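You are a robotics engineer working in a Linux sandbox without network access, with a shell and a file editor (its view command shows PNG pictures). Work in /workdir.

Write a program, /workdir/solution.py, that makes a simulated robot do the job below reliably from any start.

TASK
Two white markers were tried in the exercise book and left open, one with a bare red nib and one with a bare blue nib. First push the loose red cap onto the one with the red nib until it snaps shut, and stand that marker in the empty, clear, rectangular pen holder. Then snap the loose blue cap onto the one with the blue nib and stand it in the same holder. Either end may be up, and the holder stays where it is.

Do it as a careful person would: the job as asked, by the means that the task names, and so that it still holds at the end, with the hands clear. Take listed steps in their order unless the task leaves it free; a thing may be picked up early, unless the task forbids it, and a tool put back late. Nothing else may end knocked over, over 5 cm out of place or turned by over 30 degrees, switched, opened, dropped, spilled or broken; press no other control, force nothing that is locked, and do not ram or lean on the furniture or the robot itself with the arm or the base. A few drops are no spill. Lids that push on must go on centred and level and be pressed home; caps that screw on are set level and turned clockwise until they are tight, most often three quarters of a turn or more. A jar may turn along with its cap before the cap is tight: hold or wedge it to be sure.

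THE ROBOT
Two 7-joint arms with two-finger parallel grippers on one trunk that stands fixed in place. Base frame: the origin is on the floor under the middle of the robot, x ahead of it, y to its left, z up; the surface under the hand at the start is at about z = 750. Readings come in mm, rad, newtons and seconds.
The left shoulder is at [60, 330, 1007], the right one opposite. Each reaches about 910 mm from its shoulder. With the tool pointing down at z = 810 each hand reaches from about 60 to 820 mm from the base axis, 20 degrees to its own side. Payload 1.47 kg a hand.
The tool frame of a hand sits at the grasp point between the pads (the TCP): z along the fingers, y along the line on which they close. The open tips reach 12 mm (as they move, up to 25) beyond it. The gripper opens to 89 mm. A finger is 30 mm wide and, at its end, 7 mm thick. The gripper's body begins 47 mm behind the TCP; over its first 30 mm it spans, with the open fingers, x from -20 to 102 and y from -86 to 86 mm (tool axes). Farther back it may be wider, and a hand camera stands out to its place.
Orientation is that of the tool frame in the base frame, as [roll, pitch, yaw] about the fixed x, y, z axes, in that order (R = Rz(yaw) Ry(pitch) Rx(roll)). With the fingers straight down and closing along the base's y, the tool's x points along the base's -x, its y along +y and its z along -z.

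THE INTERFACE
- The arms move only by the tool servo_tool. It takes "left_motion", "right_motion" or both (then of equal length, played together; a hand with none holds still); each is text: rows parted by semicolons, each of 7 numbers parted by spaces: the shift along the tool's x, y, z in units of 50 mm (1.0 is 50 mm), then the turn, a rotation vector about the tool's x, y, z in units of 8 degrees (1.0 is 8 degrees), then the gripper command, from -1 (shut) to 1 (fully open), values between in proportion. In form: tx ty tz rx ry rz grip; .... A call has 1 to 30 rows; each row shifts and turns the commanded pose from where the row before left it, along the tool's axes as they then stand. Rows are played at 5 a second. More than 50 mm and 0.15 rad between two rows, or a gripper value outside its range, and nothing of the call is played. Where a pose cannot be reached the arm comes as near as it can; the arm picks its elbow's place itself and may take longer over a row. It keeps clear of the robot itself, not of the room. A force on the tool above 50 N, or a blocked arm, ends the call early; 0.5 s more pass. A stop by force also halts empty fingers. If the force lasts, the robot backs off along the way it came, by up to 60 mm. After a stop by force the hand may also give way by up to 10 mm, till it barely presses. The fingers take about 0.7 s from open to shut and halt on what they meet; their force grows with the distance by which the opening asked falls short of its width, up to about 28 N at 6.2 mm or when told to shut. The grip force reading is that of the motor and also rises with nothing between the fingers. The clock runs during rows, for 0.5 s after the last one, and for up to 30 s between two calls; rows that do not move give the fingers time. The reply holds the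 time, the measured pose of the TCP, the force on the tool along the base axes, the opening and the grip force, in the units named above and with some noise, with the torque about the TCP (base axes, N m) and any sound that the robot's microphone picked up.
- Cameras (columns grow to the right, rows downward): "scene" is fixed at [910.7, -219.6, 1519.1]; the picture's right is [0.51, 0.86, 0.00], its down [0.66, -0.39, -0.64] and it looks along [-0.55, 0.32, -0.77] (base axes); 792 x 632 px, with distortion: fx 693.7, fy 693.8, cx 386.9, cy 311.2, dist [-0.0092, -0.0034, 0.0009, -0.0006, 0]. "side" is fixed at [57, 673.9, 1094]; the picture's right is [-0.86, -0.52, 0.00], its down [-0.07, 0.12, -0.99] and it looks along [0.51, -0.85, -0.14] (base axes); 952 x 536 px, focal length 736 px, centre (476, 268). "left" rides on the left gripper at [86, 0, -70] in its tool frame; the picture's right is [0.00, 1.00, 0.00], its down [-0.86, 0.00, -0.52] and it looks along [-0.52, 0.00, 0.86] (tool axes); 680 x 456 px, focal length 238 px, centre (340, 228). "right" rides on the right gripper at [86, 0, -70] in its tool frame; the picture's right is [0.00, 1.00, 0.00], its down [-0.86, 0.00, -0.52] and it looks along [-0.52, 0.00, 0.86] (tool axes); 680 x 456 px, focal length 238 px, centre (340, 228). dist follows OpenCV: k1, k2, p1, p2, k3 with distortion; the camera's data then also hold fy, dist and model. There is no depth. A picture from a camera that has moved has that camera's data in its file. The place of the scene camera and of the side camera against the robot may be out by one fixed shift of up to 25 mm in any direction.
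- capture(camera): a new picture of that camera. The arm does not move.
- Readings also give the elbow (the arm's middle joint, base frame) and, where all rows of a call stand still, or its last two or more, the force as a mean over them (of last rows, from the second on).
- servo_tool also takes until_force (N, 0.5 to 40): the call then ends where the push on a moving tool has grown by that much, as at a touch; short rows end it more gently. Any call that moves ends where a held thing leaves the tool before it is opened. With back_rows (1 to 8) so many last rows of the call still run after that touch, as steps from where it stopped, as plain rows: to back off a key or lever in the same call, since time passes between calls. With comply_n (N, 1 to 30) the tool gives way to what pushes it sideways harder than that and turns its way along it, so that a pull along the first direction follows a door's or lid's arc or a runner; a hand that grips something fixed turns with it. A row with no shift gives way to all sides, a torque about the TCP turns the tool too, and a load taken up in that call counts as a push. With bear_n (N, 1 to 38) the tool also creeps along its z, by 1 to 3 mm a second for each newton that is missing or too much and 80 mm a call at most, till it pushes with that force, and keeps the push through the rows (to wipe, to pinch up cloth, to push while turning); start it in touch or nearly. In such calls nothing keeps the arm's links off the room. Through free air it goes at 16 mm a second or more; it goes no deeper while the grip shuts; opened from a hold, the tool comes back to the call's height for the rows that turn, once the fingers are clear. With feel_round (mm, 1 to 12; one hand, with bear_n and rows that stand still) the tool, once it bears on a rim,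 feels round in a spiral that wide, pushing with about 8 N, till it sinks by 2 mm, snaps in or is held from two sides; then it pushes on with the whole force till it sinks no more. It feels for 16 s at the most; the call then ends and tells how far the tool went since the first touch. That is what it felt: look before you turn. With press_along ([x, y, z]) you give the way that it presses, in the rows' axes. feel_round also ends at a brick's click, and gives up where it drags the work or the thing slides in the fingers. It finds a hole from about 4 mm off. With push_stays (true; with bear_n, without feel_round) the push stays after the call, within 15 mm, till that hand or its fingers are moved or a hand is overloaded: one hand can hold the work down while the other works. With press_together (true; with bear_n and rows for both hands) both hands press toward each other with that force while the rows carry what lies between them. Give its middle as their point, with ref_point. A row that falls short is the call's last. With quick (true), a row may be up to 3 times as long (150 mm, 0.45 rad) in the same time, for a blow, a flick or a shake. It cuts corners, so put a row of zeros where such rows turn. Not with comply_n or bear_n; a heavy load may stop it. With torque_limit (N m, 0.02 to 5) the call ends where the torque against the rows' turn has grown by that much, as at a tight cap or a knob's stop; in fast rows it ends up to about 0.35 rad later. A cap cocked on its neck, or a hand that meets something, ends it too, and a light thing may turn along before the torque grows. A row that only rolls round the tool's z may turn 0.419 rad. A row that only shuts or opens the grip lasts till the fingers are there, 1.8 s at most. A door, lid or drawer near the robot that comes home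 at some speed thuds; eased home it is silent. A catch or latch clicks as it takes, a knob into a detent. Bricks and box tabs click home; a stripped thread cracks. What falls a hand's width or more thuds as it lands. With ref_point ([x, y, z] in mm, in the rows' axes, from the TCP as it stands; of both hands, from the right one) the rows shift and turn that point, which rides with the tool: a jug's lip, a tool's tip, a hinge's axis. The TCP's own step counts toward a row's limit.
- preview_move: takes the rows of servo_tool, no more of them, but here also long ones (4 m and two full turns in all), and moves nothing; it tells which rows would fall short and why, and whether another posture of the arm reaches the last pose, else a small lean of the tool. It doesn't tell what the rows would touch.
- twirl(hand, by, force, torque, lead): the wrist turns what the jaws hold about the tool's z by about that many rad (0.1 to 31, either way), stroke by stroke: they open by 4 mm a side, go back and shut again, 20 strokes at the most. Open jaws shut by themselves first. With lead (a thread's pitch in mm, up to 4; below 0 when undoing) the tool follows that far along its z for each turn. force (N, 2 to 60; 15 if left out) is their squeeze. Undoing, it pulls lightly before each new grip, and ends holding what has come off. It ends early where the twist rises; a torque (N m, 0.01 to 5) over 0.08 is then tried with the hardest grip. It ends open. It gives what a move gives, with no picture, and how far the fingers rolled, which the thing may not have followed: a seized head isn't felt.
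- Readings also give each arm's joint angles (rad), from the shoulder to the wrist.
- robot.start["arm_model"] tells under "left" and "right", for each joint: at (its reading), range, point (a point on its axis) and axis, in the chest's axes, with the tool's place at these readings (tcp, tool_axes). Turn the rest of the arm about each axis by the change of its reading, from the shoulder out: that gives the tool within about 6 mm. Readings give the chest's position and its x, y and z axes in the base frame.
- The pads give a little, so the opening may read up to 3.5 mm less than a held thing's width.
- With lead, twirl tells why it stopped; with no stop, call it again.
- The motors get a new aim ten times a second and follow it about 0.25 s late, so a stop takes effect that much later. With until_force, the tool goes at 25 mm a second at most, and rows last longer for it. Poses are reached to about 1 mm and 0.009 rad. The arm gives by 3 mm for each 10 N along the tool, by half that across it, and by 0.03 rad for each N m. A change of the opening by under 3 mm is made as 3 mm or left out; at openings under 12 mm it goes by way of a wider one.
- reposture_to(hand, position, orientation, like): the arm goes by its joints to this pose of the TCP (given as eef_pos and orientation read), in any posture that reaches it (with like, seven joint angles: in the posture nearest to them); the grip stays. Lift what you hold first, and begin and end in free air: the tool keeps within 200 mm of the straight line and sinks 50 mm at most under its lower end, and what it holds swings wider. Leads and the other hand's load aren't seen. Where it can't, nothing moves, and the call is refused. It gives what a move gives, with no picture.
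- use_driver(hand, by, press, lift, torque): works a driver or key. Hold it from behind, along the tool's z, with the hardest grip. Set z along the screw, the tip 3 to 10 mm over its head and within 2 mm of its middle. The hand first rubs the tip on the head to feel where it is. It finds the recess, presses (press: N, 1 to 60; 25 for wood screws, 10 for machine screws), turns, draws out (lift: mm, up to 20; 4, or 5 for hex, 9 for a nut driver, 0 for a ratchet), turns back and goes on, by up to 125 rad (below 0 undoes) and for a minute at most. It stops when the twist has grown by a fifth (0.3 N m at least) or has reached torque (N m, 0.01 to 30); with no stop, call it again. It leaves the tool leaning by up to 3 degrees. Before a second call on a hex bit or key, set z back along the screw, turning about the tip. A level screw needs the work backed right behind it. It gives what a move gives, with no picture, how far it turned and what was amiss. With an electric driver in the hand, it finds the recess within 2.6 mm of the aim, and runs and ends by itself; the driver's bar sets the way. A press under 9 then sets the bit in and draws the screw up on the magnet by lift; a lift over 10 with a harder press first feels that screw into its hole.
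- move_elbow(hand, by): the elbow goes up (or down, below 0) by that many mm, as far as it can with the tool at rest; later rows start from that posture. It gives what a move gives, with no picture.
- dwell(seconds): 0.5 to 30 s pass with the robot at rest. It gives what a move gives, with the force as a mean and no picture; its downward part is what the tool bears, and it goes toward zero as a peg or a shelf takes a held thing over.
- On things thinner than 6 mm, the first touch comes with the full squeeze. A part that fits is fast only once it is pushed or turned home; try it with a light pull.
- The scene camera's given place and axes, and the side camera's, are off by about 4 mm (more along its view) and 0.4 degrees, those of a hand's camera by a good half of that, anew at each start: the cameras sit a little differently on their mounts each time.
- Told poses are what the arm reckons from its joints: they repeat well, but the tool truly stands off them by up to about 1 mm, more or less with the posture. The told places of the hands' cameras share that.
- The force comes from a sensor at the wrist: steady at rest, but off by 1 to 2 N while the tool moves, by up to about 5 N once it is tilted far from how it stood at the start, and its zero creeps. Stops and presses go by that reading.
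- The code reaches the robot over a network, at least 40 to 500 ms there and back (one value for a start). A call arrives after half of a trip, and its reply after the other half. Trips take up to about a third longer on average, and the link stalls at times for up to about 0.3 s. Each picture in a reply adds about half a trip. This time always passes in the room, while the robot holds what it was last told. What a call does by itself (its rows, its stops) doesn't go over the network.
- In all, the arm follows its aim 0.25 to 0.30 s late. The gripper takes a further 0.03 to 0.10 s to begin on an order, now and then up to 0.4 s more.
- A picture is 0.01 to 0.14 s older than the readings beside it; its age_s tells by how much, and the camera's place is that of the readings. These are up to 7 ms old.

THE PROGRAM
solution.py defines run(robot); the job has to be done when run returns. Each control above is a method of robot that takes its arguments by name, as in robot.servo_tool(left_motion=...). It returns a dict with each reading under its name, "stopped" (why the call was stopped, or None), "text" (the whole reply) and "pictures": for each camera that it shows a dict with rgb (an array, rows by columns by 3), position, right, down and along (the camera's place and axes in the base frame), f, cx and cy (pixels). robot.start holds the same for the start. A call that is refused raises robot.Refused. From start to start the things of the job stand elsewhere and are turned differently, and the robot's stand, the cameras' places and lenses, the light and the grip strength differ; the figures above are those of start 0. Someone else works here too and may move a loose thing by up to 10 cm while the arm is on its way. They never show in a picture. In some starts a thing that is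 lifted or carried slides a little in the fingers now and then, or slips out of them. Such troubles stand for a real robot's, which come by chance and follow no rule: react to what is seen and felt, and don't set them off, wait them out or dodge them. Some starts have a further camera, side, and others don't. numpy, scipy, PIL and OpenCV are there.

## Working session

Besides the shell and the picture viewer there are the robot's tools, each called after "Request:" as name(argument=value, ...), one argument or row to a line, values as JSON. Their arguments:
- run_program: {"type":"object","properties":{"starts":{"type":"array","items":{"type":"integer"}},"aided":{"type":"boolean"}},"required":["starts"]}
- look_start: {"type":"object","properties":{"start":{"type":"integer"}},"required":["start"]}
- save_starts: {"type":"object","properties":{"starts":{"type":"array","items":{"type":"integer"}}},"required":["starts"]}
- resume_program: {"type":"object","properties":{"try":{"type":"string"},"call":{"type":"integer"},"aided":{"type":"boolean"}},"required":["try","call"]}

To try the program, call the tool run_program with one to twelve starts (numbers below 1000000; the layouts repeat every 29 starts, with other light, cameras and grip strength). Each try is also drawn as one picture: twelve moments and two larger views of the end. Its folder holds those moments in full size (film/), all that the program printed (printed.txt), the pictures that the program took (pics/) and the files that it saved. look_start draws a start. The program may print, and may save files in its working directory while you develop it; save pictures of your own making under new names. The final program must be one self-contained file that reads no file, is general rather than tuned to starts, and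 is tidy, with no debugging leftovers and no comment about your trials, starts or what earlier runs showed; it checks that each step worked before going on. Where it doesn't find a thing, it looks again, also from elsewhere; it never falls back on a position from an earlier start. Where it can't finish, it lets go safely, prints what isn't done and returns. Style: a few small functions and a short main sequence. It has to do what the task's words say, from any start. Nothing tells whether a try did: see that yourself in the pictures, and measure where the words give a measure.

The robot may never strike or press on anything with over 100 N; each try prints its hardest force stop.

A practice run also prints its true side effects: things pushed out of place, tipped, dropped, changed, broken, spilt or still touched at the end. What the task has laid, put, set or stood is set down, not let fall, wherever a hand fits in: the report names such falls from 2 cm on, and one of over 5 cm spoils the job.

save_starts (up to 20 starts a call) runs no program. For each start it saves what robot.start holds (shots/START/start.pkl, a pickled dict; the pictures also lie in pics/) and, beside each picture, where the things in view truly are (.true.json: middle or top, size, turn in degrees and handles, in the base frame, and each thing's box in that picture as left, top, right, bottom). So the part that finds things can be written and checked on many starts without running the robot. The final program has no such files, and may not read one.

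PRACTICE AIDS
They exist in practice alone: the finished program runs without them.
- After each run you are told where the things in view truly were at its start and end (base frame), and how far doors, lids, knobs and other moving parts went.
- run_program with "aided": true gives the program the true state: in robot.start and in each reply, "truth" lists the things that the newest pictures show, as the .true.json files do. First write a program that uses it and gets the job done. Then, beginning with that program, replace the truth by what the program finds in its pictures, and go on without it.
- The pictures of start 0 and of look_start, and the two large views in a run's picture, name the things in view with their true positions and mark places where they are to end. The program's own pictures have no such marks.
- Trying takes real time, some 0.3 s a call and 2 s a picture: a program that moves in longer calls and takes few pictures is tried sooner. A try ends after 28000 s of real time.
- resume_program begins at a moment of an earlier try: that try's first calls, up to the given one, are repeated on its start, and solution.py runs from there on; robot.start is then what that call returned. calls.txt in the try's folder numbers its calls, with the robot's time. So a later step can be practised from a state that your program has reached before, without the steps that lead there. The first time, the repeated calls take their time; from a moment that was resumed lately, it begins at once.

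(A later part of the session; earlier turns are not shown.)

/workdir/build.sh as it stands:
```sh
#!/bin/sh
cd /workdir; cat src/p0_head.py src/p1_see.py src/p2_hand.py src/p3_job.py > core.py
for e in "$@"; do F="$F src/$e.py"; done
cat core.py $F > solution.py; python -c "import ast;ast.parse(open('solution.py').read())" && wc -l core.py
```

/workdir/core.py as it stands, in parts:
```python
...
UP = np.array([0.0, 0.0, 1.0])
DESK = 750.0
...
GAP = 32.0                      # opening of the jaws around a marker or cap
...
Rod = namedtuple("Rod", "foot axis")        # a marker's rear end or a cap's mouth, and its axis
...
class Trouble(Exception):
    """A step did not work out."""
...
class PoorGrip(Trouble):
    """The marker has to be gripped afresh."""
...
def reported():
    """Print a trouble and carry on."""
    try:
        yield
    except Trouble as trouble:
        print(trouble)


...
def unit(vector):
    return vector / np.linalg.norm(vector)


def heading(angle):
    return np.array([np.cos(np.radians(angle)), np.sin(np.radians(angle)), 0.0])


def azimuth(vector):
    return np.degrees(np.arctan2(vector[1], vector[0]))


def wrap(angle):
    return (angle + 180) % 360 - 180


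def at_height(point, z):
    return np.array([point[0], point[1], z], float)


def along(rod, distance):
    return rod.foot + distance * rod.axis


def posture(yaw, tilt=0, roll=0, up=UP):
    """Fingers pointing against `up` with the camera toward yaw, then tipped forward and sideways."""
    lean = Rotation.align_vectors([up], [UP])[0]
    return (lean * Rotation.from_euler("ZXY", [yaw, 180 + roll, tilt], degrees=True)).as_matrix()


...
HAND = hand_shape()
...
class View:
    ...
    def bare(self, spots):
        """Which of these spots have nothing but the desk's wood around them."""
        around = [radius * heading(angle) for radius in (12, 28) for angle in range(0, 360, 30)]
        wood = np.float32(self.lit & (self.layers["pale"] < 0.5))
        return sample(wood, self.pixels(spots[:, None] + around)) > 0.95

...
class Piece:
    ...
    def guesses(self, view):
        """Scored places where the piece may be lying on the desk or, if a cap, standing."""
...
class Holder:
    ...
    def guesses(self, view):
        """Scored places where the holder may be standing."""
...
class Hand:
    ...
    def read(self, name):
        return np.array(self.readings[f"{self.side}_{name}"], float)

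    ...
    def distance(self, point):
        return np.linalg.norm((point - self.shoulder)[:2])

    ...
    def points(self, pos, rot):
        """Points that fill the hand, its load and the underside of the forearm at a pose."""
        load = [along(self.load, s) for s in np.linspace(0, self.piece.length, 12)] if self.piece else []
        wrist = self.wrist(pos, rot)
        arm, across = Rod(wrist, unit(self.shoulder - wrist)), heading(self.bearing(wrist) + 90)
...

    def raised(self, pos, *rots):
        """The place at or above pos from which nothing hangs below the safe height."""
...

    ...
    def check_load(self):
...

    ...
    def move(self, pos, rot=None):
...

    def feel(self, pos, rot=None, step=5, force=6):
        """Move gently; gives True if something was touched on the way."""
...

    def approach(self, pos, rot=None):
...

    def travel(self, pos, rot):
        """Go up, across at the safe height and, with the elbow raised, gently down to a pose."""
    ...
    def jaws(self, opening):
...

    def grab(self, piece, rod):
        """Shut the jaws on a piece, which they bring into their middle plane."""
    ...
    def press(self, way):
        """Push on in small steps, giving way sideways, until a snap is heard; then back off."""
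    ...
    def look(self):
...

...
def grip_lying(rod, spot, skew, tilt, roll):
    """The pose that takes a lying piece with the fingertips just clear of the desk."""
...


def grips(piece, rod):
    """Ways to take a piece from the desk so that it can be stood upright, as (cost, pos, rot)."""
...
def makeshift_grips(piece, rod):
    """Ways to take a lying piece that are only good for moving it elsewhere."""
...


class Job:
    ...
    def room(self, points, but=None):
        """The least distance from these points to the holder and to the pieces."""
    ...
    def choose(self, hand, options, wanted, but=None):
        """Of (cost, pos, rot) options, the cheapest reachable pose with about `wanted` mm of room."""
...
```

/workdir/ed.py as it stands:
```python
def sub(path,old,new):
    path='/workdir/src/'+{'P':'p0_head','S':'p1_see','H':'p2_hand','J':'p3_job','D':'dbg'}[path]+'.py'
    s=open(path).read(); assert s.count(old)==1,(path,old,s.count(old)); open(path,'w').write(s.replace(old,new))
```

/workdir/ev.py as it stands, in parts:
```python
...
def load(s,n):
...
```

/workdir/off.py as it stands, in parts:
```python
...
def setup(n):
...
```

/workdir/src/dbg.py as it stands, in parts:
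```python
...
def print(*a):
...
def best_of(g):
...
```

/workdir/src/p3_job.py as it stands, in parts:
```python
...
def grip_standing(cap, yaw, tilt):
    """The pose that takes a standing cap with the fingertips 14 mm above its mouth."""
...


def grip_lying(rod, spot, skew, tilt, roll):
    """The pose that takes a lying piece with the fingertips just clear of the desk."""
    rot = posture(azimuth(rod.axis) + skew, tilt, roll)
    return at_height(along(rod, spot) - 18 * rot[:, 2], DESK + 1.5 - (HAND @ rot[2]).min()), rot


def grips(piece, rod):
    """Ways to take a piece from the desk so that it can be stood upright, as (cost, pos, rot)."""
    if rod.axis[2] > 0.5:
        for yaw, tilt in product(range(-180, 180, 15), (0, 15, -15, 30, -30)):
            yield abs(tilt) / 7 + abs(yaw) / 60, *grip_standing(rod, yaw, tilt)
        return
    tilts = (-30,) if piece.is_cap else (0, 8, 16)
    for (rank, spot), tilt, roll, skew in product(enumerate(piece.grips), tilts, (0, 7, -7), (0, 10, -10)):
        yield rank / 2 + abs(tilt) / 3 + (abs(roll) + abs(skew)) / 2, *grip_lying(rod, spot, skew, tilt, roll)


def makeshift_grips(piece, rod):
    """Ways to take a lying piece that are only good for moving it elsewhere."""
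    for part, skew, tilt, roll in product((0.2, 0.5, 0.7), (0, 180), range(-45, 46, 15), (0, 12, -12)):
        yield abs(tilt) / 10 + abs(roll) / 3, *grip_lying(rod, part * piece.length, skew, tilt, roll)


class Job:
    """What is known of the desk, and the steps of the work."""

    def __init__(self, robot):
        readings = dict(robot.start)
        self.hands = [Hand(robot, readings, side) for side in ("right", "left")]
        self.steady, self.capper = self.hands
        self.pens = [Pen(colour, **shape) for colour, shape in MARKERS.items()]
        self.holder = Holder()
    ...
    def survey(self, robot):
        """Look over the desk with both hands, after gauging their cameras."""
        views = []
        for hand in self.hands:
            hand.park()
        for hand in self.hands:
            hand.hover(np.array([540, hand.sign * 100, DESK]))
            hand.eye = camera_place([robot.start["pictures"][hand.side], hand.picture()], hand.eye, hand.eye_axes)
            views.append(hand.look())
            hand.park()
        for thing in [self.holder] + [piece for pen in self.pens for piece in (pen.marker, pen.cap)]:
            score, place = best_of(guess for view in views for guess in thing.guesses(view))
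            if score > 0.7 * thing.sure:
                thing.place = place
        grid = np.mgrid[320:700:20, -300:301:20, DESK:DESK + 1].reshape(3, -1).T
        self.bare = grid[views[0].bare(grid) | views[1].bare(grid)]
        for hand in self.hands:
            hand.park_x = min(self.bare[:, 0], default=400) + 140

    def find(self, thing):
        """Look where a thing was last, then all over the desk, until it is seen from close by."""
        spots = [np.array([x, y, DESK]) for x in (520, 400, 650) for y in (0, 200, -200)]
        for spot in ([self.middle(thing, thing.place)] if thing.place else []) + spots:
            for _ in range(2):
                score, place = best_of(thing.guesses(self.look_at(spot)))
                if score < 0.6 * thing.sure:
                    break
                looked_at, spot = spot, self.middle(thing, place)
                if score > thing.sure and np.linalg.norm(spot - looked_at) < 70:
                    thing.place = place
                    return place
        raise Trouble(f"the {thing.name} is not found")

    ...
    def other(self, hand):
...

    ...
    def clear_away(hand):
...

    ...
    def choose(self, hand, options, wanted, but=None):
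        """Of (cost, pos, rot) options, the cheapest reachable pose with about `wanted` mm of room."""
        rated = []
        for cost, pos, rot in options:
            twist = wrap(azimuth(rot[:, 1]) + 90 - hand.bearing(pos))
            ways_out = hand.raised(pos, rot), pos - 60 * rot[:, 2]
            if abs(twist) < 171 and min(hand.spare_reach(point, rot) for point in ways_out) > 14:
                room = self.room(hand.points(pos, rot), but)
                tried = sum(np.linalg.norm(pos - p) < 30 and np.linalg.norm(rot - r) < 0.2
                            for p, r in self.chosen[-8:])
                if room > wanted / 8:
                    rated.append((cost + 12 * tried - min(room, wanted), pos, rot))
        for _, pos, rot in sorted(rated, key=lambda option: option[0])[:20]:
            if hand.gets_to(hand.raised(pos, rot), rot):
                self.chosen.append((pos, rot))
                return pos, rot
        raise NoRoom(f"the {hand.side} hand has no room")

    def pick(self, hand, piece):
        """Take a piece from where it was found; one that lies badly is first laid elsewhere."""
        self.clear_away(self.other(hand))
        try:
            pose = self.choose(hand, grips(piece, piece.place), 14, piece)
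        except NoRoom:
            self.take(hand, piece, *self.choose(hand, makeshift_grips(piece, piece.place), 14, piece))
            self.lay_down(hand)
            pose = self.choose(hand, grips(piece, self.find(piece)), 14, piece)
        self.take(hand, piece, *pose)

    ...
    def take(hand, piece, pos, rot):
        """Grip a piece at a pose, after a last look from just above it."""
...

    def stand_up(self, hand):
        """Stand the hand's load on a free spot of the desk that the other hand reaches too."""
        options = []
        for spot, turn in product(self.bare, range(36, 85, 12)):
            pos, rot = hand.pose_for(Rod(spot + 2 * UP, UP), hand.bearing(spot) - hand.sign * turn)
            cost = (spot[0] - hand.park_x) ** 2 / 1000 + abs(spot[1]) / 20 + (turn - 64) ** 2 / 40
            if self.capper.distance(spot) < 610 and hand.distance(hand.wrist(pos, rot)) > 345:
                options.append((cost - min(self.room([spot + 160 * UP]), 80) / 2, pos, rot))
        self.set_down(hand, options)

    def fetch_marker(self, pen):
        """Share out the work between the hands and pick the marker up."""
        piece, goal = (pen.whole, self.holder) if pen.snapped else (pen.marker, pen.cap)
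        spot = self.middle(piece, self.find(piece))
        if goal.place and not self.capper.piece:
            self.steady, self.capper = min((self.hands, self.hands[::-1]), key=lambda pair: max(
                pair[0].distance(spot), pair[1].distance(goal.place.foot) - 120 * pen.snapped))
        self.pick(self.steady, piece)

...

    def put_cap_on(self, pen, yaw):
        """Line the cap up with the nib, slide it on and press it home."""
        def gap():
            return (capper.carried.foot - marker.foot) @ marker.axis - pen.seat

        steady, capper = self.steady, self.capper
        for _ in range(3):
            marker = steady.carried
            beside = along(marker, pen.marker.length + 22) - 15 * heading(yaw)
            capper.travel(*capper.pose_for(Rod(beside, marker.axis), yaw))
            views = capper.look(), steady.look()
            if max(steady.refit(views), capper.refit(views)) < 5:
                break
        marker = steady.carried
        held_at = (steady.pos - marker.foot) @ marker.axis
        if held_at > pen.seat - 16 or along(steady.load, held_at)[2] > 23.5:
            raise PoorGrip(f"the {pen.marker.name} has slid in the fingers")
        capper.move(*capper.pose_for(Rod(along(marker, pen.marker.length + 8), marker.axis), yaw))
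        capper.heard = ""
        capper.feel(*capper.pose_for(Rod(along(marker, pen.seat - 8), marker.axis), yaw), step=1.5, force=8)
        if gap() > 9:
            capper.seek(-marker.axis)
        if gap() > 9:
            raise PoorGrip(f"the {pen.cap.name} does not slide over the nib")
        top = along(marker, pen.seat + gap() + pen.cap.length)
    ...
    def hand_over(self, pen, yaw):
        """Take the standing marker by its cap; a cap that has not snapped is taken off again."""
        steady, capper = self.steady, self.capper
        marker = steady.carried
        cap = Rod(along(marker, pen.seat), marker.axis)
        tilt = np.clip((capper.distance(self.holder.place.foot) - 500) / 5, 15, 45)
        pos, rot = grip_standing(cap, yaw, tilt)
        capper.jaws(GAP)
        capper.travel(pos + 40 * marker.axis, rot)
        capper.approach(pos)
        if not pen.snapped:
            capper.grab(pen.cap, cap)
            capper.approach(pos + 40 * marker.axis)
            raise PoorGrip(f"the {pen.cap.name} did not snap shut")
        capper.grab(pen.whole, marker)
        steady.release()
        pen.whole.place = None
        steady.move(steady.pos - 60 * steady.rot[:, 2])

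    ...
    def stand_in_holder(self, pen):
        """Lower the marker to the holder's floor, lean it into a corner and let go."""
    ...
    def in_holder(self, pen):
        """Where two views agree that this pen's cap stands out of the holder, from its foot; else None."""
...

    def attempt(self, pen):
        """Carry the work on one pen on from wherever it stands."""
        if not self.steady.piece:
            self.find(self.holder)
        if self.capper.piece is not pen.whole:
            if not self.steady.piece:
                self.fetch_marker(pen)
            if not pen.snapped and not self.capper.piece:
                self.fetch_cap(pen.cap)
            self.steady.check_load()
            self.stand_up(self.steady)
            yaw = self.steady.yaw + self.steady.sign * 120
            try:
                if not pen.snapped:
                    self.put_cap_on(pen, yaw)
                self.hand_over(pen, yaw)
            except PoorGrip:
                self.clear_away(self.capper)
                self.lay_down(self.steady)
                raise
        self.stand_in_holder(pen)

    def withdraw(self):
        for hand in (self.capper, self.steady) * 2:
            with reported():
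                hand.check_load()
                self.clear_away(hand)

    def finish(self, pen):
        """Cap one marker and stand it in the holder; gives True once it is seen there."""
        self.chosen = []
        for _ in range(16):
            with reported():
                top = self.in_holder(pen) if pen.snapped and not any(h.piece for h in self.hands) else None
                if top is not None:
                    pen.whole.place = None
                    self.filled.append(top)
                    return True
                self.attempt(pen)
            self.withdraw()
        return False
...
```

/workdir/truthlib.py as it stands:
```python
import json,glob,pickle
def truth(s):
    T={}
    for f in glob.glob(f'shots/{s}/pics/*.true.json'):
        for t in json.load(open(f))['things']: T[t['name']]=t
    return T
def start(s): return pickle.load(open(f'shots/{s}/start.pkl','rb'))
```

```bash
cd /workdir && cat > mc2.py <<'E'
import sys,numpy as np
from multiprocessing import Pool
import core
from off import *
H0=core.HAND.copy(); H1=H0.copy(); H1[:,1]+=np.sign(H1[:,1])*10*(H1[:,2]>-63)
def ok(j,hand,g,piece):
    j.chosen=[]
    try: j.choose(hand,g,14,piece); return True
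    except Trouble: return False
def endgrips(piece,rod):
    for skew,tilt,off in product((90,-90),range(-45,46,15),(0,8,-8)):
        pos,rot=grip_lying(rod,piece.length/2,skew,tilt,0)
        yield 0,pos+off*heading(azimuth(rod.axis)+90),rot
def one(seed):
    r=np.random.default_rng(seed); j=setup(seed%29); pen=j.pens[0]; pen.marker.place=None; e=j.bare[:,0].min()-24
    while True:
        a=r.uniform(-180,180); c=np.array([r.uniform(e+15,e+280),r.uniform(-150,220),758])
        rod=Rod(c-18*heading(a),heading(a)); pen.cap.place=rod
        if j.room([along(rod,s) for s in (3,18,33)],pen.cap)>8: break
    core.HAND=H0
    if ok(j,j.capper,grips(pen.cap,rod),pen.cap): return 'regular',0
    if ok(j,j.capper,makeshift_grips(pen.cap,rod),pen.cap): return 'makeshift',0
    if ok(j,j.steady,makeshift_grips(pen.cap,rod),pen.cap): return 'other hand',0
    g=list(endgrips(pen.cap,rod)); core.HAND=H1
    E=ok(j,j.capper,g,pen.cap) or ok(j,j.steady,g,pen.cap); core.HAND=H0
    j.pens[1].cap.place=j.pens[1].marker.place=None
    N=any(ok(j,h,makeshift_grips(pen.cap,rod),pen.cap) for h in j.hands)
    return 'end %s neighbour %s'%(E,N),(round(j.room([c],pen.cap)),round(wrap(2*(a-j.holder.place.yaw))/2),round(j.capper.distance(c)))
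if __name__=='__main__':
    R=Pool(2).map(one,range(600)); from collections import Counter
    print(Counter(r[0] for r in R)); print(sorted(r for r in R if r[0].startswith('end')))
E
time python mc2.py; nproc
```

```text
Counter({'regular': 365, 'makeshift': 188, 'end True neighbour True': 15, 'end True neighbour False': 12, 'other hand': 10, 'end False neighbour False': 6, 'end False neighbour True': 4})
[('end False neighbour False', (16, -72, 679)), ('end False neighbour False', (17, 20, 564)), ('end False neighbour False', (17, 25, 593)), ('end False neighbour False', (21, 77, 627)), ('end False neighbour False', (22, 51, 683)), ('end False neighbour False', (47, 32, 704)), ('end False neighbour True', (111, 80, 582)), ('end False neighbour True', (129, -64, 597)), ('end False neighbour True', (140, -13, 681)), ('end False neighbour True', (180, -77, 629)), ('end True neighbour False', (14, 38, 621)), ('end True neighbour False', (18, -87, 484)), ('end True neighbour False', (19, 83, 517)), ('end True neighbour False', (21, 38, 604)), ('end True neighbour False', (21, 86, 547)), ('end True neighbour False', (25, 78, 497)), ('end True neighbour False', (26, -77, 702)), ('end True neighbour False', (26, 24, 431)), ('end True neighbour False', (26, 74, 611)), ('end True neighbour False', (42, -12, 715)), ('end True neighbour False', (46, 7, 701)), ('end True neighbour False', (54, -1, 522)), ('end True neighbour True', (31, 31, 430)), ('end True neighbour True', (33, -41, 575)), ('end True neighbour True', (58, -62, 462)), ('end True neighbour True', (66, 84, 498)), ('end True neighbour True', (72, 65, 530)), ('end True neighbour True', (75, -11, 451)), ('end True neighbour True', (92, 25, 601)), ('end True neighbour True', (98, -35, 499)), ('end True neighbour True',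 (111, -81, 586)), ('end True neighbour True', (117, -59, 490)), ('end True neighbour True', (126, -68, 506)), ('end True neighbour True', (143, -1, 572)), ('end True neighbour True', (146, 4, 489)), ('end True neighbour True', (186, 83, 593)), ('end True neighbour True', (197, 76, 602))]
2
real	0m16.689s
user	0m31.009s
sys	0m1.167s
```

```bash
cd /workdir && cat > mc3.py <<'E'
import sys,numpy as np
from multiprocessing import Pool
import core
from off import *
from mc2 import ok,H0,H1
def endgrips(piece,rod):
    for skew,tilt,off in product((90,-90),range(-45,46,15),(0,8,-8)):
        pos,rot=grip_lying(rod,piece.length/2,skew,tilt,0)
        yield 0,pos+off*heading(azimuth(rod.axis)+90),rot
def one(seed):
    r=np.random.default_rng(seed); j=setup(seed%29); pen=j.pens[0]; pen.marker.place=None; e=j.bare[:,0].min()-24
    while True:
        a=r.uniform(-180,180); c=np.array([r.uniform(e+15,e+280),r.uniform(-150,220),758])
        rod=Rod(c-18*heading(a),heading(a)); pen.cap.place=rod
        if j.room([along(rod,s) for s in (3,18,33)],pen.cap)>8: break
    core.HAND=H0
    if ok(j,j.capper,grips(pen.cap,rod),pen.cap): return 'regular',0
    S=any(ok(j,h,makeshift_grips(pen.cap,rod),pen.cap) for h in j.hands)
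    g=list(endgrips(pen.cap,rod)); core.HAND=H1
    E=ok(j,j.capper,g,pen.cap) or ok(j,j.steady,g,pen.cap); core.HAND=H0
    return 'side %s end %s'%(S,E),0
if __name__=='__main__':
    R=Pool(2).map(one,range(600)); from collections import Counter
    print(Counter(r[0] for r in R))
E
time python mc3.py
```

```text
Counter({'regular': 365, 'side True end True': 167, 'side True end False': 31, 'side False end True': 27, 'side False end False': 10})
real	0m18.103s
user	0m33.378s
sys	0m1.188s
```

```bash
cd /workdir && rm -rf src_v4 && cp -r src src_v4 && cat > e1.py <<'E'
from ed import sub
sub('P','cap=((0, 9.2), (37, 8.6), (39, 7))','cap=((0, 9.4), (37, 7.8), (39, 6.5))')
sub('P','''class PoorGrip(Trouble):
    """The marker has to be gripped afresh."""


''','')
sub('P','from itertools import product','from functools import cache\nfrom itertools import product')
sub('P','''GAP = 32.0                      # opening of the jaws around a marker or cap
''','''PLAY = 15.0                     # the jaws open this much wider than what they take
''')
sub('P','''def hand_shape():
    """Points that fill a hand with its jaws at GAP: fingers, links, body, wrist and camera."""
    w = GAP / 2
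''','''@cache
def hand_shape(span):
    """Points that fill a hand around a thing this wide: fingers, links, body, wrist and camera."""
    w = (span + PLAY) / 2
''')
sub('P','''

HAND = hand_shape()
''','')
sub('S','''    def match(self, view, rod):
        """How well all''','''    def span(self, rod, rot):
        """How wide the piece is between jaws that are turned this way."""
        return self.length if abs(rod.axis @ rot[:, 1]) > 0.7 else 2 * self.radius

    def match(self, view, rod):
        """How well all''')
sub('H','''        self.piece = self.load = self.taken_at = None''','''        self.piece = self.load = self.taken_as = None''')
sub('H','''    def points(self, pos, rot):''','''    def points(self, pos, rot, span=18):''')
sub('H','np.vstack([HAND, *load])','np.vstack([hand_shape(span), *load])')
sub('H','''        """Shut the jaws on a piece, which they bring into their middle plane."""
        self.jaws(0)
        if not 10 < self.read("opening") < 22:
            self.jaws(GAP)
            raise Trouble(f"the {self.side} hand did not get hold of the {piece.name}")
        self.load = Rod((rod.foot - self.pos) @ self.rot * (1, 0, 1), unit(rod.axis @ self.rot * (1, 0, 1)))
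        self.piece, self.taken_at, piece.place = piece, (self.pos, self.rot), None

    def release(self):
        self.piece.place, self.piece = self.carried, None
        self.jaws(GAP)
''','''        """Shut the jaws on a piece, which they square up and bring into their middle."""
        span = piece.span(rod, self.rot)
        self.jaws(0)
        if abs(self.read("opening") + 1 - span) > 5:
            self.jaws(span + PLAY)
            raise Trouble(f"the {self.side} hand did not get hold of the {piece.name}")
        axis = unit(rod.axis @ self.rot * ((0, 1, 0) if span == piece.length else (1, 0, 1)))
        middle = (along(rod, piece.length / 2) - self.pos) @ self.rot * (1, 0, 1)
        self.load = Rod(middle - piece.length / 2 * axis, axis)
        self.piece, self.taken_as, piece.place = piece, self.rot, None

    def release(self):
        self.piece.place, self.piece = self.carried, None
        self.jaws(self.read("opening") + 1 + PLAY)
''')
E
python e1.py && python - <<'E'
s=open('/workdir/src/p3_job.py').read()
def rep(a,b,new):
    global s
    i=s.index(a); j=s.index(b,i); s=s[:i]+new+s[j:]
rep('def grip_lying','class Job','''def grip_lying(rod, spot, skew, tilt, roll):
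    """The pose that takes a lying piece with the fingertips just clear of the desk."""
    rot = posture(azimuth(rod.axis) + skew, tilt, roll)
    return at_height(along(rod, spot) - 18 * rot[:, 2], DESK + 1.5 - (hand_shape(17) @ rot[2]).min()), rot


def grips(piece, makeshift=False):
    """Ways to take a piece from the desk, as (cost, pos, rot); makeshift ones cannot stand it upright."""
    rod = piece.place
    if rod.axis[2] > 0.5:
        for yaw, tilt in product(range(-180, 180, 15), (0, 15, -15, 30, -30)):
            yield abs(tilt) / 7 + abs(yaw) / 60, *grip_standing(rod, yaw, tilt)
    elif makeshift:
        ways = list(product((0.2, 0.5, 0.7), (0, 180), (0, 12, -12)))
        ways += [(0.5, skew, 0) for skew in (90, -90) if piece.is_cap]
        for (part, skew, roll), tilt in product(ways, range(-45, 46, 15)):
            cost = abs(tilt) / 10 + abs(roll) / 3 + 10 * abs(part - 0.5)
            yield cost, *grip_lying(rod, part * piece.length, skew, tilt, roll)
    else:
        tilts = (-30,) if piece.is_cap else (0, 8, 16)
        for (rank, spot), tilt, roll, skew in product(enumerate(piece.grips), tilts, (0, 7, -7), (0, 10, -10)):
            cost = (rank + abs(roll) + abs(skew)) / 2 + abs(tilt) / 3
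            yield cost, *grip_lying(rod, spot, skew, tilt, roll)


''')
s=s.replace('''room = self.room(hand.points(pos, rot), but)''','''room = self.room(hand.points(pos, rot, but.span(but.place, rot) if but else 18), but)''')
rep('    def pick(self','    def stand_up','''    def take(self, hand, piece, options):
        """Lift a piece by the best of these grips, after a last look from just above it."""
        self.clear_away(self.other(hand))
        rod, (pos, rot) = piece.place, self.choose(hand, options, 14, piece)
        hand.jaws(piece.span(rod, rot) + PLAY)
        hand.travel(pos + 35 * UP, rot)
        sightings = [guess for guess in piece.guesses(hand.look()) if guess[0] > piece.sure]
        _, seen = best_of((score, seen) for score, seen in sightings or [(0, rod)]
                          if seen.axis @ rod.axis > 0.98 and np.linalg.norm(seen.foot - rod.foot) < 12)
        if not seen:
            raise Trouble(f"the {piece.name} is no longer where it was")
        shift = along(seen, piece.grips[0]) - along(rod, piece.grips[0])
        hand.approach(pos + shift + 30 * UP)
        hand.approach(pos + shift, rot)
        hand.grab(piece, seen)
        hand.move(hand.raised(hand.pos, rot))

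    def pick(self, hand, piece):
        """Take a piece so that it can be stood upright; one that lies badly is only moved elsewhere."""
        with suppress(NoRoom):
            return self.take(hand, piece, grips(piece))
        self.empty_hands()
        for helper in sorted(self.hands, key=lambda h: h.distance(piece.place.foot)):
            with suppress(NoRoom):
                self.take(helper, piece, grips(piece, makeshift=True))
                break
        self.empty_hands()
        raise Trouble(f"the {piece.name} lay badly")

    def set_down(self, hand, options):
        """Lower the hand's load till it touches the desk, in the best of these poses."""
        pos, rot = self.choose(hand, options, 38)
        if hand.sign * (pos[1] - self.other(hand).pos[1]) < 160:
            self.clear_away(self.other(hand))
        hand.travel(pos + 25 * UP, rot)
        if not hand.feel(pos - 18 * UP, step=1.5, force=4):
            raise Trouble(f"the {hand.piece.name} did not touch the desk")

    def lay_down(self, hand):
        """Put the hand's load on an open spot of the desk, the same side up as it was taken."""
        ends = [hand.taken_as @ along(hand.load, s) for s in (0, hand.piece.length)]
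        axis, options = unit(ends[1] - ends[0]), []
        height = DESK - min(end[2] for end in ends) + hand.piece.radius * (axis[2] < 0.5)
        for spot, yaw in product(self.bare, (90, -90)):
            rot = posture(yaw) @ posture(azimuth(axis)).T @ hand.taken_as
            cost = np.hypot(spot[0] - hand.park_x, spot[1] / 4) / 4 - min(self.room([spot]), 130) / 4
            options.append((cost, at_height(spot, height), rot))
        self.clear_away(self.other(hand))
        self.set_down(hand, options)
        hand.release()

    def empty_hands(self):
        for hand in self.hands:
            if hand.piece:
                self.lay_down(hand)

''')
rep('    def fetch_marker','    def put_cap_on','''    def prepare(self, pen):
        """Find what is needed for one pen, empty the hands and stand a lying cap on its mouth."""
        for thing in [self.holder] + ([pen.whole] if pen.snapped else [pen.cap, pen.marker]):
            if all(hand.piece is not thing for hand in self.hands):
                self.find(thing)
        self.empty_hands()
        if not pen.snapped and pen.cap.place.axis[2] < 0.5:
            self.pick(self.capper, pen.cap)
            self.stand_up(self.capper)
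            self.capper.release()
            if self.find(pen.cap).axis[2] < 0.5:
                raise Trouble(f"the {pen.cap.name} fell over")

''')
s=s.replace('PoorGrip(','Trouble(').replace('capper.jaws(GAP)','capper.jaws(2 * pen.cap.radius + PLAY)')
s=s.replace('''            capper.approach(pos + 40 * marker.axis)
            raise''','''            capper.move(pos + 40 * marker.axis)
            raise''')
rep('    def attempt','def run','''    def attempt(self, pen):
        """Carry the work on one pen on from wherever it stands."""
        steady, capper = self.steady, self.capper
        if capper.piece is not pen.whole:
            self.prepare(pen)
            self.pick(steady, pen.whole if pen.snapped else pen.marker)
            if not pen.snapped:
                self.pick(capper, pen.cap)
            steady.check_load()
            self.stand_up(steady)
            yaw = steady.yaw + steady.sign * 120
            if not pen.snapped:
                self.put_cap_on(pen, yaw)
            self.hand_over(pen, yaw)
        self.stand_in_holder(pen)

    def withdraw(self):
        for hand in (self.capper, self.steady) * 2:
            with reported():
                hand.check_load()
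                self.clear_away(hand)

    def finish(self, pen):
        """Cap one marker and stand it in the holder; gives True once it is seen there."""
        self.chosen = []
        for _ in range(25):
            with reported():
                top = self.in_holder(pen) if pen.snapped and not any(h.piece for h in self.hands) else None
                if top is not None:
                    pen.whole.place = None
                    self.filled.append(top)
                    return True
                self.attempt(pen)
            self.withdraw()
        return False

    def let_go(self):
        """Put down whatever is still held, and get the hands clear."""
        for _ in range(3):
            with reported():
                self.empty_hands()
            self.withdraw()


''')
s=s.replace('''        for hand in self.hands:
            hand.park_x = min(self.bare[:, 0], default=400) + 140
''','''        for hand in self.hands:
            hand.park_x = min(self.bare[:, 0], default=400) + 140
        if sum(pen.marker.place.foot[1] - pen.cap.place.foot[1]
               for pen in self.pens if pen.marker.place and pen.cap.place) > 0:
            self.capper, self.steady = self.hands
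''')
open('/workdir/src/p3_job.py','w').write(s)
E
grep -n "GAP\|HAND\|taken_at" src/p*.py src/dbg.py; ./build.sh dbg
```

```text
882 core.py
```

```bash
cd /workdir && cat > e2.py <<'E'
from ed import sub
sub('J','''        capper.move(capper.pos + 42 * marker.axis)
        if "snap" not in capper.heard:
            capper.move(top + 40 * marker.axis, posture(yaw, up=marker.axis))
            capper.jaws(0)
            capper.feel(top + 15 * marker.axis, step=1.5, force=5)
            capper.press(-marker.axis)
''','''        with reported():
            capper.move(capper.pos + 42 * marker.axis)
            if "snap" not in capper.heard:
                capper.move(top + 40 * marker.axis, posture(yaw, up=marker.axis))
                capper.jaws(0)
                capper.feel(top + 15 * marker.axis, step=1.5, force=5)
                capper.press(-marker.axis)
''')
sub('D',"'room %.0f'%s.room(h.points(*r),b))","'room %.0f'%s.room(h.points(*r,b.span(b.place,r[1]) if b else 18),b))")
E
python e2.py && cat > src/x_rec.py <<'E'


def topple(job,cap,spot,yaw):
    h=job.capper; job.find(cap); job.pick(h,cap)
    rot=posture(yaw,-45); pos=at_height(spot,DESK+9)-rot@h.load.foot
    h.travel(pos+20*UP,rot); h.feel(pos-10*UP,step=1.5,force=3); h.release(); h.move(h.pos+50*UP); job.withdraw()
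def forced(job,h,piece,test):
    with reported():
        job.find(piece)
        print('FORCED',h.side,piece.name)
        opts=[o for o in grips(piece,makeshift=True) if test(o[2],piece.place)]
        job.take(h,piece,opts); job.empty_hands(); was=piece.place
        job.find(piece); print('  moved after release',piece.place.foot-was.foot,piece.place.axis@was.axis)
    job.withdraw()
def _run(robot):
    job=Job(robot); job.survey(robot); job.find(job.holder)
    red,blue=job.pens
    end=lambda rot,rod:abs(rod.axis@rot[:,1])>0.7 and rot[2,2]>-0.9
    side=lambda rot,rod:abs(rod.axis@rot[:,1])<0.7 and abs(rot[2,1])>0.1 and rot[2,2]>-0.8
    def free():
        return max(job.bare,key=lambda s:min(job.room([s]),110)-np.hypot(s[0]-job.steady.park_x,s[1]-100)/5)
    with reported(): topple(job,red.cap,free(),0)
    forced(job,job.capper,red.cap,end)
    forced(job,job.steady,red.cap,side)
    with reported(): topple(job,blue.cap,free(),-30)
    forced(job,job.steady,blue.cap,end)
    forced(job,job.capper,blue.cap,side)
    forced(job,job.capper,blue.marker,lambda *a:True)
    forced(job,job.steady,red.marker,side)
    print('JOB')
    for pen in job.pens: print('finish',job.finish(pen))
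    job.let_go()
E
./build.sh dbg x_rec
```

```text
883 core.py
```

Request:
run_program(
  starts=[0,7],
  aided=true,
)

```text
start 0: the program ran to its end; ended at 2637 s after 1880 calls; force stops 0; side effects: red board marker/cap on the floor; picture: runs/025_start0/film.png
truly, at the start (base frame, mm): red whiteboard marker middle [570.0, -141.0, 758.0], turned 117.0 degrees; pen holder middle [581.0, 85.0, 801.0], turned 178.0 degrees; blue big-tank marker middle [483.0, -70.0, 759.0], turned 86.0 degrees; blue big-tank marker cap middle [480.0, 169.0, 769.0], turned -90.0 degrees; red whiteboard marker cap middle [600.0, 200.0, 768.0], turned -90.0 degrees
truly, at the end (base frame, mm): red whiteboard marker middle [536.0, -195.0, 758.0], turned -92.0 degrees; pen holder middle [584.0, 84.0, 801.0], turned 178.0 degrees; blue big-tank marker middle [609.0, 74.0, 814.0], turned -85.0 degrees; scale tare key middle [723.0, 335.0, 766.0], slid to -0.0 (shut 0.0, open 2.0); blue big-tank marker cap middle [615.0, 65.0, 865.0], turned -26.0 degrees; scale power key middle [738.0, 446.0, 766.0], slid to -0.0 (shut 0.0, open 2.0); charging pad middle [700.0, -485.0, 754.0], turned -90.0 degrees; desk scale middle [806.0, 379.0, 759.0], turned -98.0 degrees; right desk drawer middle [579.0, -170.0, 652.0], slid to 0.0 (shut 0.0, open 320.0); charging pad lead middle [800.0, -529.0, 752.0]; exercise book's left page middle [789.0, 99.0, 754.0], its own corners [[677.0, 154.0, 753.0], [694.0, 17.0, 752.0], [902.0, 44.0, 752.0], [885.0, 180.0, 756.0]], 100% lying open; exercise book cover middle [790.0, 97.0, 752.0], turned to 0.0 degrees (shut 180.0, open 0.0); game controller middle [912.0, -237.0, 768.0], turned -90.0 degrees; exercise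 book's right page middle [807.0, -40.0, 754.0], its own corners [[694.0, 15.0, 752.0], [711.0, -121.0, 754.0], [920.0, -95.0, 753.0], [902.0, 42.0, 752.0]], 100% lying open; exercise book middle [807.0, -41.0, 752.0], turned -83.0 degrees
truly, parts that move: right desk drawer slides from 0 (shut) to 320 (open) mm: 0 at the start, 0 to 0 on the way, 0 at the end; scale tare key slides from 0 (shut) to 2 (open) mm: -0 at the start, -0 to -0 on the way, -0 at the end; scale power key slides from 0 (shut) to 2 (open) mm: -0 at the start, -0 to -0 on the way, -0 at the end; left desk drawer slides from 0 (shut) to 320 (open) mm: 0 at the start, 0 to 0 on the way, 0 at the end; exercise book cover turns from 180 (shut) to 0 (open) degrees: 0 at the start, 0 to 0 on the way, 0 at the end; controller pairing button slides from 0 (shut) to 2 (open) mm: -0 at the start, -0 to -0 on the way, -0 at the end; thumb stick turns from 0 (shut) to 20 (open) degrees: 0 at the start, 0 to 0 on the way, 0 at the end; controller back button slides from 0 (shut) to 2 (open) mm: -0 at the start, -0 to -0 on the way, -0 at the end

start 7: the program ran to its end; ended at 3372 s after 2128 calls; force stops 0; side effects: red board marker/cap on the floor; red board marker/cap was dropped, not set down; blue board marker/cap was dropped, not set down; picture: runs/025_start7/film.png
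truly, at the start (base frame, mm): red whiteboard marker middle [620.0, -191.0, 758.0], turned 117.0 degrees; pen holder middle [511.0, 5.0, 801.0], turned -178.0 degrees; blue big-tank marker middle [533.0, -120.0, 759.0], turned 86.0 degrees; blue big-tank marker cap middle [530.0, 119.0, 769.0], turned -90.0 degrees; red whiteboard marker cap middle [650.0, 150.0, 768.0], turned -90.0 degrees
truly, at the end (base frame, mm): red whiteboard marker middle [593.0, -253.0, 758.0], turned -178.0 degrees; pen holder middle [513.0, 4.0, 801.0], turned -177.0 degrees; blue big-tank marker middle [539.0, -4.0, 814.0], turned -116.0 degrees; scale tare key middle [773.0, 285.0, 766.0], slid to -0.0 (shut 0.0, open 2.0); scale power key middle [788.0, 396.0, 766.0], slid to -0.0 (shut 0.0, open 2.0); desk scale middle [856.0, 329.0, 759.0], turned -98.0 degrees; charging pad middle [750.0, -535.0, 754.0], turned -90.0 degrees; right desk drawer middle [629.0, -220.0, 652.0], slid to 0.0 (shut 0.0, open 320.0); blue big-tank marker cap middle [545.0, -11.0, 865.0], turned 92.0 degrees; left desk drawer middle [629.0, 500.0, 652.0], slid to 0.0 (shut 0.0, open 320.0); exercise book's right page middle [857.0, -90.0, 754.0], its own corners [[744.0, -35.0, 752.0], [761.0, -171.0, 754.0], [970.0, -145.0, 753.0], [952.0, -8.0, 752.0]], 100% lying open; exercise book middle [857.0, -91.0, 752.0], turned -83.0 degrees; charging pad lead middle [850.0, -579.0, 752.0]; controller back button middle [978.0, -287.0, 786.0], slid to -0.0 (shut 0.0, open 2.0); exercise book's left page middle [839.0, 49.0, 754.0], its own corners [[727.0, 104.0, 753.0], [744.0, -33.0, 752.0], [952.0, -6.0, 752.0], [935.0, 130.0, 756.0]], 100% lying open; game controller middle [962.0, -287.0, 768.0], turned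 -90.0 degrees
truly, parts that move: right desk drawer slides from 0 (shut) to 320 (open) mm: 0 at the start, 0 to 0 on the way, 0 at the end; scale tare key slides from 0 (shut) to 2 (open) mm: -0 at the start, -0 to -0 on the way, -0 at the end; scale power key slides from 0 (shut) to 2 (open) mm: -0 at the start, -0 to -0 on the way, -0 at the end; left desk drawer slides from 0 (shut) to 320 (open) mm: 0 at the start, 0 to 0 on the way, 0 at the end; exercise book cover turns from 180 (shut) to 0 (open) degrees: 0 at the start, 0 to 0 on the way, 0 at the end; controller back button slides from 0 (shut) to 2 (open) mm: -0 at the start, -0 to -0 on the way, -0 at the end; controller pairing button slides from 0 (shut) to 2 (open) mm: -0 at the start, -0 to -0 on the way, -0 at the end; thumb stick turns from 0 (shut) to 20 (open) degrees: 0 at the start, 0 to 0 on the way, 0 at the end
```

```bash
cd /workdir && for s in 0 7; do echo "=== $s"; grep -vE '^      v' runs/025_start$s/log.txt | cut -c1-170 | awk '!/is not found/ || n++<2' | awk '!/found pen holder/ || m++<2' | head -70; done
```

```text
=== 0
  found pen holder [581.9  85.1 750. ] err [0.9 0.1] -0
  found red cap [600.8 200.6 750. ] err [0.8 0.6 0. ] tilt 0/0 yaw 0/-90.0
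  chose left [600.8 200.6 789. ] [-180.    0.  180.] room 20
  grab left red cap 14.9 err [1.5 0.3 0. ] tilt 0/0 yaw 0/-90.0 t 51.9 call 36
  feel left True left [ 1.6 -0.5 65.5] foot [402.   79.3 844.2] F [ 1.1 -0.5 -0.2] el 1216 J7 0.25
the left hand met something on its way
the red cap is not found
the red cap is not found
  found blue cap [480.5 171.7 750. ] err [0.5 2.7 0.5] tilt 0/0 yaw 0/-90.0
  chose left [480.5 171.7 789. ] [-180.    0.  180.] room 24
    ! 169.4 thud None
    ! 172.2 thud None
  grab left blue cap 19.7 err [0.6 0.1 0.5] tilt 0/0 yaw 0/-91.0 t 182.7 call 140
  feel left True left [-0.2 -0.1  7.7] foot [399.7  79.7 756.6] F [ 1.2 -0.7 -1.1] el 1159 J7 0.20
  found blue cap [395.4  70.9 759.4] err [0.8 0.5 0.4] tilt 90/91 yaw -33/-124.0
FORCED right blue cap
  chose right [416.7  68.  780.7] [-122.5    0.   150. ] room 32
  grab right blue cap 39.2 err [0.6 0.7 0.4] tilt 90/91 yaw -29/-124.0 t 231.2 call 166
    preview ['row 6, 7, 8, 9, 10, 11 (row 6: the arm would meet the other arm; short by 13.0 mm and 0.14 rad; another posture of the arm reaches the last pose)']
    preview ['row 5, 6, 7, 8, 9, 10, 11, 12 (row 5: the arm would meet the other arm; short by 7.0 mm and 0.052 rad; another posture of the arm reaches the last pos']
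    preview ['row 6, 7, 8, 9, 10, 11 (row 6: the arm would meet the other arm; short by 7.0 mm and 0.07 rad; another posture of the arm reaches the last pose)']
    preview ['row 6, 7, 8, 9, 10, 11 (row 6: the arm would meet the other arm; short by 14.0 mm and 0.14 rad; another posture of the arm reaches the last pose)']
    preview ['row 5, 6, 7, 8, 9, 10, 11, 12 (row 5: the arm would meet the other arm; short by 6.0 mm and 0.052 rad; another posture of the arm reaches the last pos']
  chose right [500.  240.  780.2] [ -0.   -0.1 150.1] room 74
  feel right True left [-1.4 -1.  18. ] foot [507.2 219.3 759.6] F [ 0.1 -0.1 -0.3] el 1137 J7 -1.58
  laid down
  found blue cap [509.1 220.6 759.4] err [1.  1.1 0.4] tilt 90/91 yaw 90/-3.0
  moved after release [ 1.9  1.4 -0.2] 0.9999129530649254
  found blue cap [508.4 220.7 759.4] err [0.8 1.2 0.4] tilt 90/91 yaw 89/-3.0
FORCED left blue cap
  chose left [511.7 252.8 783.9] [-91. -12. 135.] room 110
  grab left blue cap 18.4 err [1.8 2.6 0.4] tilt 90/91 yaw 90/-2.0 t 288.0 call 200
  chose left [540.  240.  783.6] [-90.  -11.9 135. ] room 94
  feel left True left [-1.1  0.2 18.6] foot [533.8 208.  760.2] F [ 0.1 -0.1  0.3] el 1227 J7 1.02
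  laid down
  found blue cap [535.6 205.9 759.4] err [0.6 0.3 0.4] tilt 90/91 yaw 93/0.0
  moved after release [ 1.8 -2.2 -0.8] 0.9986359829026407
  found blue marker [ 481.6 -128.6  759. ] err [1.  1.4 0. ] tilt 90/90 yaw 88/86.0
FORCED left blue marker
  chose left [484.  -68.6 776.5] [-92.3   0.  180. ] room 37
  grab left blue marker 17.6 err [-0.9  0.5  0. ] tilt 90/90 yaw 87/-179.0 t 341.9 call 229
  chose left [560.  -40.  776.5] [  90.   -0. -180.] room 28
  feel left True left [ 0.7 -0.4 18. ] foot [560.6  19.6 759.2] F [ 0.5 -1.2  0.6] el 1181 J7 -0.73
  laid down
  found blue marker [562.4  22.1 759. ] err [1.4 1.1 0. ] tilt 90/90 yaw -90/-90.0
  moved after release [ 1.8  2.5 -0.2] 0.9999883260409502
  found red marker [ 640.3 -148.   758. ] err [0.3 1.6 0. ] tilt 90/90 yaw 173/117.0
FORCED right red marker
  chose right [ 529.4 -137.1  783.9] [ -7.  12. 135.] room 14
  grab right red marker 15.9 err [-3.3 -1.9  0. ] tilt 90/90 yaw 172/81.0 t 398.3 call 258
    preview ['row 11 (row 11: the arm is stretched; short by 6.0 mm and 0.209 rad; another posture of the arm reaches the last pose)']
    preview ['row 10, 11, 12, 13, 14, 15, 16 (row 10: the arm is stretched; short by 6.0 mm and 0.192 rad; another posture of the arm reaches the last pose)']
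  chose right [ 540.  -240.   783.9] [ 90.   11.9 135.2] room 32
  feel right True left [-0.2  0.  18.4] foot [ 534.2 -127.9  759. ] F [-0.2 -0.4  1.5] el 1227 J7 0.93
  laid down
  found red marker [ 540.  -124.7  758. ] err [ 1.6 -0.1  0. ] tilt 90/90 yaw -92/-92.0
  moved after release [ 5.8  3.2 -1. ] 0.9993669391687854
JOB
  found pen holder [584.5  84.  750. ] err [0.5 0. ] -0
finish False
  found blue cap [535.4 205.9 759.4] err [0.7 0.4 0.4] tilt 90/91 yaw 92/0.0
  found blue marker [562.5  22.1 759. ] err [1.5 1.1 0. ] tilt 90/90 yaw -90/-90.0
  chose left [534.3 236.9 780.7] [-88.   0. 150.] room 99
  grab left blue cap 18.9 err [0.5 0.7 0.4] tilt 90/91 yaw 92/0.0 t 2281.0 call 1700
  chose left [535.2 201.3 783. ] [ 102.6    0.  -119.9] room 59
  feel left True left [ 0.6  0.7 17.1] foot [540.7 180.7 751.2] F [-2.2  0.5  1.2] el 1199 J7 -2.45
  found blue cap [540.7 181.6 750. ] err [0.7 0.6 0.5] tilt 0/0 yaw 0/-95.0
  chose right [562.5 -47.9 776.5] [ 90.   0. 180.] room 47
  grab right blue marker 17.6 err [ 0.9 -2.1  0. ] tilt 90/90 yaw -90/0.0 t 2337.4 call 1726
  chose left [540.7 181.6 789. ] [-105.    0. -180.] room 21
=== 7
  found pen holder [512.2   6.5 750. ] err [1.2 1.5] -0
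  found red cap [650.7 152.2 750. ] err [0.7 2.2 0. ] tilt 0/0 yaw 0/-90.0
  chose left [650.7 152.2 789. ] [-180.    0.  180.] room 88
  grab left red cap 14.8 err [1.6 1.4 0. ] tilt 0/0 yaw 0/-90.0 t 58.0 call 36
the left hand does not reach that far
the red cap is not found
the red cap is not found
  found blue cap [530.6 120.6 750. ] err [0.6 1.6 0.5] tilt 0/0 yaw 0/-90.0
  chose left [530.6 120.6 789. ] [-180.    0.  180.] room 16
    ! 170.2 thud None
    ! 172.8 thud None
  grab left blue cap 19.5 err [0.6 0.6 0.5] tilt 0/0 yaw 0/-91.0 t 184.2 call 130
the left hand does not reach that far
  found blue marker [ 531.2 -178.1  759. ] err [0.6 1.8 0. ] tilt 90/90 yaw 88/86.0
FORCED left blue marker
  chose left [ 533.6 -118.2  776.5] [ 87.7   0.  180. ] room 38
    ! 295.2 thud None
  grab left blue marker 17.7 err [0.6 1.  0. ] tilt 90/90 yaw 87/-3.0 t 311.3 call 224
  chose left [600.  160.  776.4] [-90.   -0.1 179.9] room 72
  feel left True left [ 0.5 -1.3 18. ] foot [600.3 218.8 759.2] F [-0.1  0.2  0.4] el 1224 J7 1.85
  laid down
  found blue marker [600.6 219.6 759. ] err [0.4 1.6 0. ] tilt 90/90 yaw -89/-90.0
  moved after release [ 0.3  0.8 -0.2] 0.9999430655864073
  found red marker [ 690.2 -199.2  758. ] err [0.3 1.  0. ] tilt 90/90 yaw 172/117.0
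FORCED right red marker
  chose right [ 608.  -185.7  783.9] [ -7.5 -12.  135. ] room 78
  grab right red marker 16.4 err [-0.1  2.5  0. ] tilt 90/90 yaw 172/-96.0 t 371.4 call 251
    preview ['row 7, 8, 9, 10, 11, 12, 13, 14, 15, 16 (row 7: the arm is stretched; short by 3.0 mm and 0.279 rad; another posture of the arm reaches the last pose)']
    preview ['row 6, 7, 8, 9, 10, 11, 12, 13, 14, 15, 16 (row 6: the arm is stretched; short by 1.0 mm and 0.07 rad; another posture of the arm reaches the last pos']
    preview ['row 6, 7, 8, 9, 10, 11, 12, 13, 14, 15, 16 (row 6: the arm is stretched; short by 3.0 mm and 0.07 rad; another posture of the arm reaches the last pos']
    preview ['row 7, 8, 9, 10, 11, 12, 13, 14, 15, 16 (row 7: the arm is stretched; short by 3.0 mm and 0.244 rad; another posture of the arm reaches the last pose)']
    preview ['row 6, 7, 8, 9, 10, 11, 12, 13, 14, 15, 16 (row 6: the arm is stretched; short by 2.0 mm and 0.122 rad; another posture of the arm reaches the last po']
    preview ['row 7, 8, 9, 10, 11, 12, 13, 14, 15, 16 (row 7: the arm is stretched; short by 5.0 mm and 0.314 rad; another posture of the arm reaches the last pose)']
    preview ['row 6, 7, 8, 9, 10, 11, 12, 13, 14, 15, 16 (row 6: the arm is stretched; short by 2.0 mm and 0.087 rad; another posture of the arm reaches the last po']
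    preview ['row 6, 7, 8, 9, 10, 11, 12, 13, 14, 15, 16 (row 6: the arm is stretched; short by 2.0 mm and 0.105 rad; another posture of the arm reaches the last po']
  chose right [ 600.  -240.   783.2] [-90.  -12.1 135. ] room 65
  feel right True left [-1.1  0.1 18.6] foot [ 594.  -323.4  758.6] F [-0.3 -0.1  1.2] el 1155 J7 -1.06
  laid down
  found red marker [ 597.6 -322.   758. ] err [1.5 1.5 0. ] tilt 90/90 yaw 92/-178.0
  moved after release [ 3.6  1.5 -0.6] 0.9992228149674982
JOB
  found pen holder [512.2   6.1 750. ] err [1.2 1.1] -0
finish False
  found blue cap [451.4 405.5 759.4] err [0.7 2.3 0.4] tilt 90/91 yaw 139/46.0
  found blue marker [601.3 219.9 759. ] err [0.6 1.9 0. ] tilt 90/90 yaw -90/-90.0
  chose left [428.  425.8 780.7] [-41.   0. 150.] room 232
  grab left blue cap 18.7 err [-1.3  1.1  0.4] tilt 90/91 yaw 138/46.0 t 2519.6 call 1702
  chose left [591.2 299.1 783.4] [ 114.7    0.  -119.8] room 44
  feel left True left [-0.6  1.  19. ] foot [599.4 281.  753. ] F [-0.2 -0.1  0.4] el 1189 J7 -2.38
  found blue cap [599.4 283.4 750. ] err [0.4 2.4 0.5] tilt 0/0 yaw 0/-84.0
  chose left [601.6 159.9 776.5] [  90.2    0.  -180. ] room 39
  grab left blue marker 17.7 err [0.4 1.7 0. ] tilt 90/90 yaw -90/179.0 t 2575.7 call 1728
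  chose left [620.  140.  776.7] [ -90.     0.1 -179.6] room 58
  feel left True left [ 1.4  0.9 18. ] foot [621.6  80.8 758.9] F [-0.4  0.   0.3] el 1177 J7 2.32
  laid down
the blue marker lay badly
  found blue cap [599.2 283.  750. ] err [0.2 2.  0.5] tilt 0/0 yaw 0/-84.0
  found blue marker [621.3  82.1 759. ] err [1.3 3.1 0. ] tilt 90/90 yaw 90/90.0
  chose right [619.2 147.1 782.3] [ -90.    7. -164.] room 46
  grab right blue marker 17.9 err [-1.6  0.9  0. ] tilt 90/90 yaw 90/-179.0 t 2644.4 call 1761
  chose left [599.2 283.  789. ] [-180.    0.  180.] room 182
  grab left blue cap 20.0 err [0.4 0.8 0.5] tilt 0/0 yaw 0/-84.0 t 2668.4 call 1774
  chose right [620.9 155.6 821.9] [-78.8   0.  -90. ] room 38
  feel right True left [ 0.4  0.1 19.7] foot [620.2 159.9 753.7] F [ 0.  -1.   1.3] el 1040 J7 -2.30
  refit blue marker v312 score 0.65 [-0.9  1.5  0. ] err [-0.2  1.6  0.3] tilt 16/16 yaw 101/-72.0
  refit blue cap v312 score 0.79 [-0.2  0.   0. ] err [ 0.3 -0.1 -0.5] tilt 16/16 yaw 101/-104.0
the blue marker has slid in the fingers
  chose right [600.  180.  784.1] [ -90.     7.1 -163.9] room 64
  feel right True left [ 0.3  1.3 16.6] foot [603.5 114.9 757.5] F [-0.4 -0.7  1.5] el 1121 J7 -0.91
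  laid down
```

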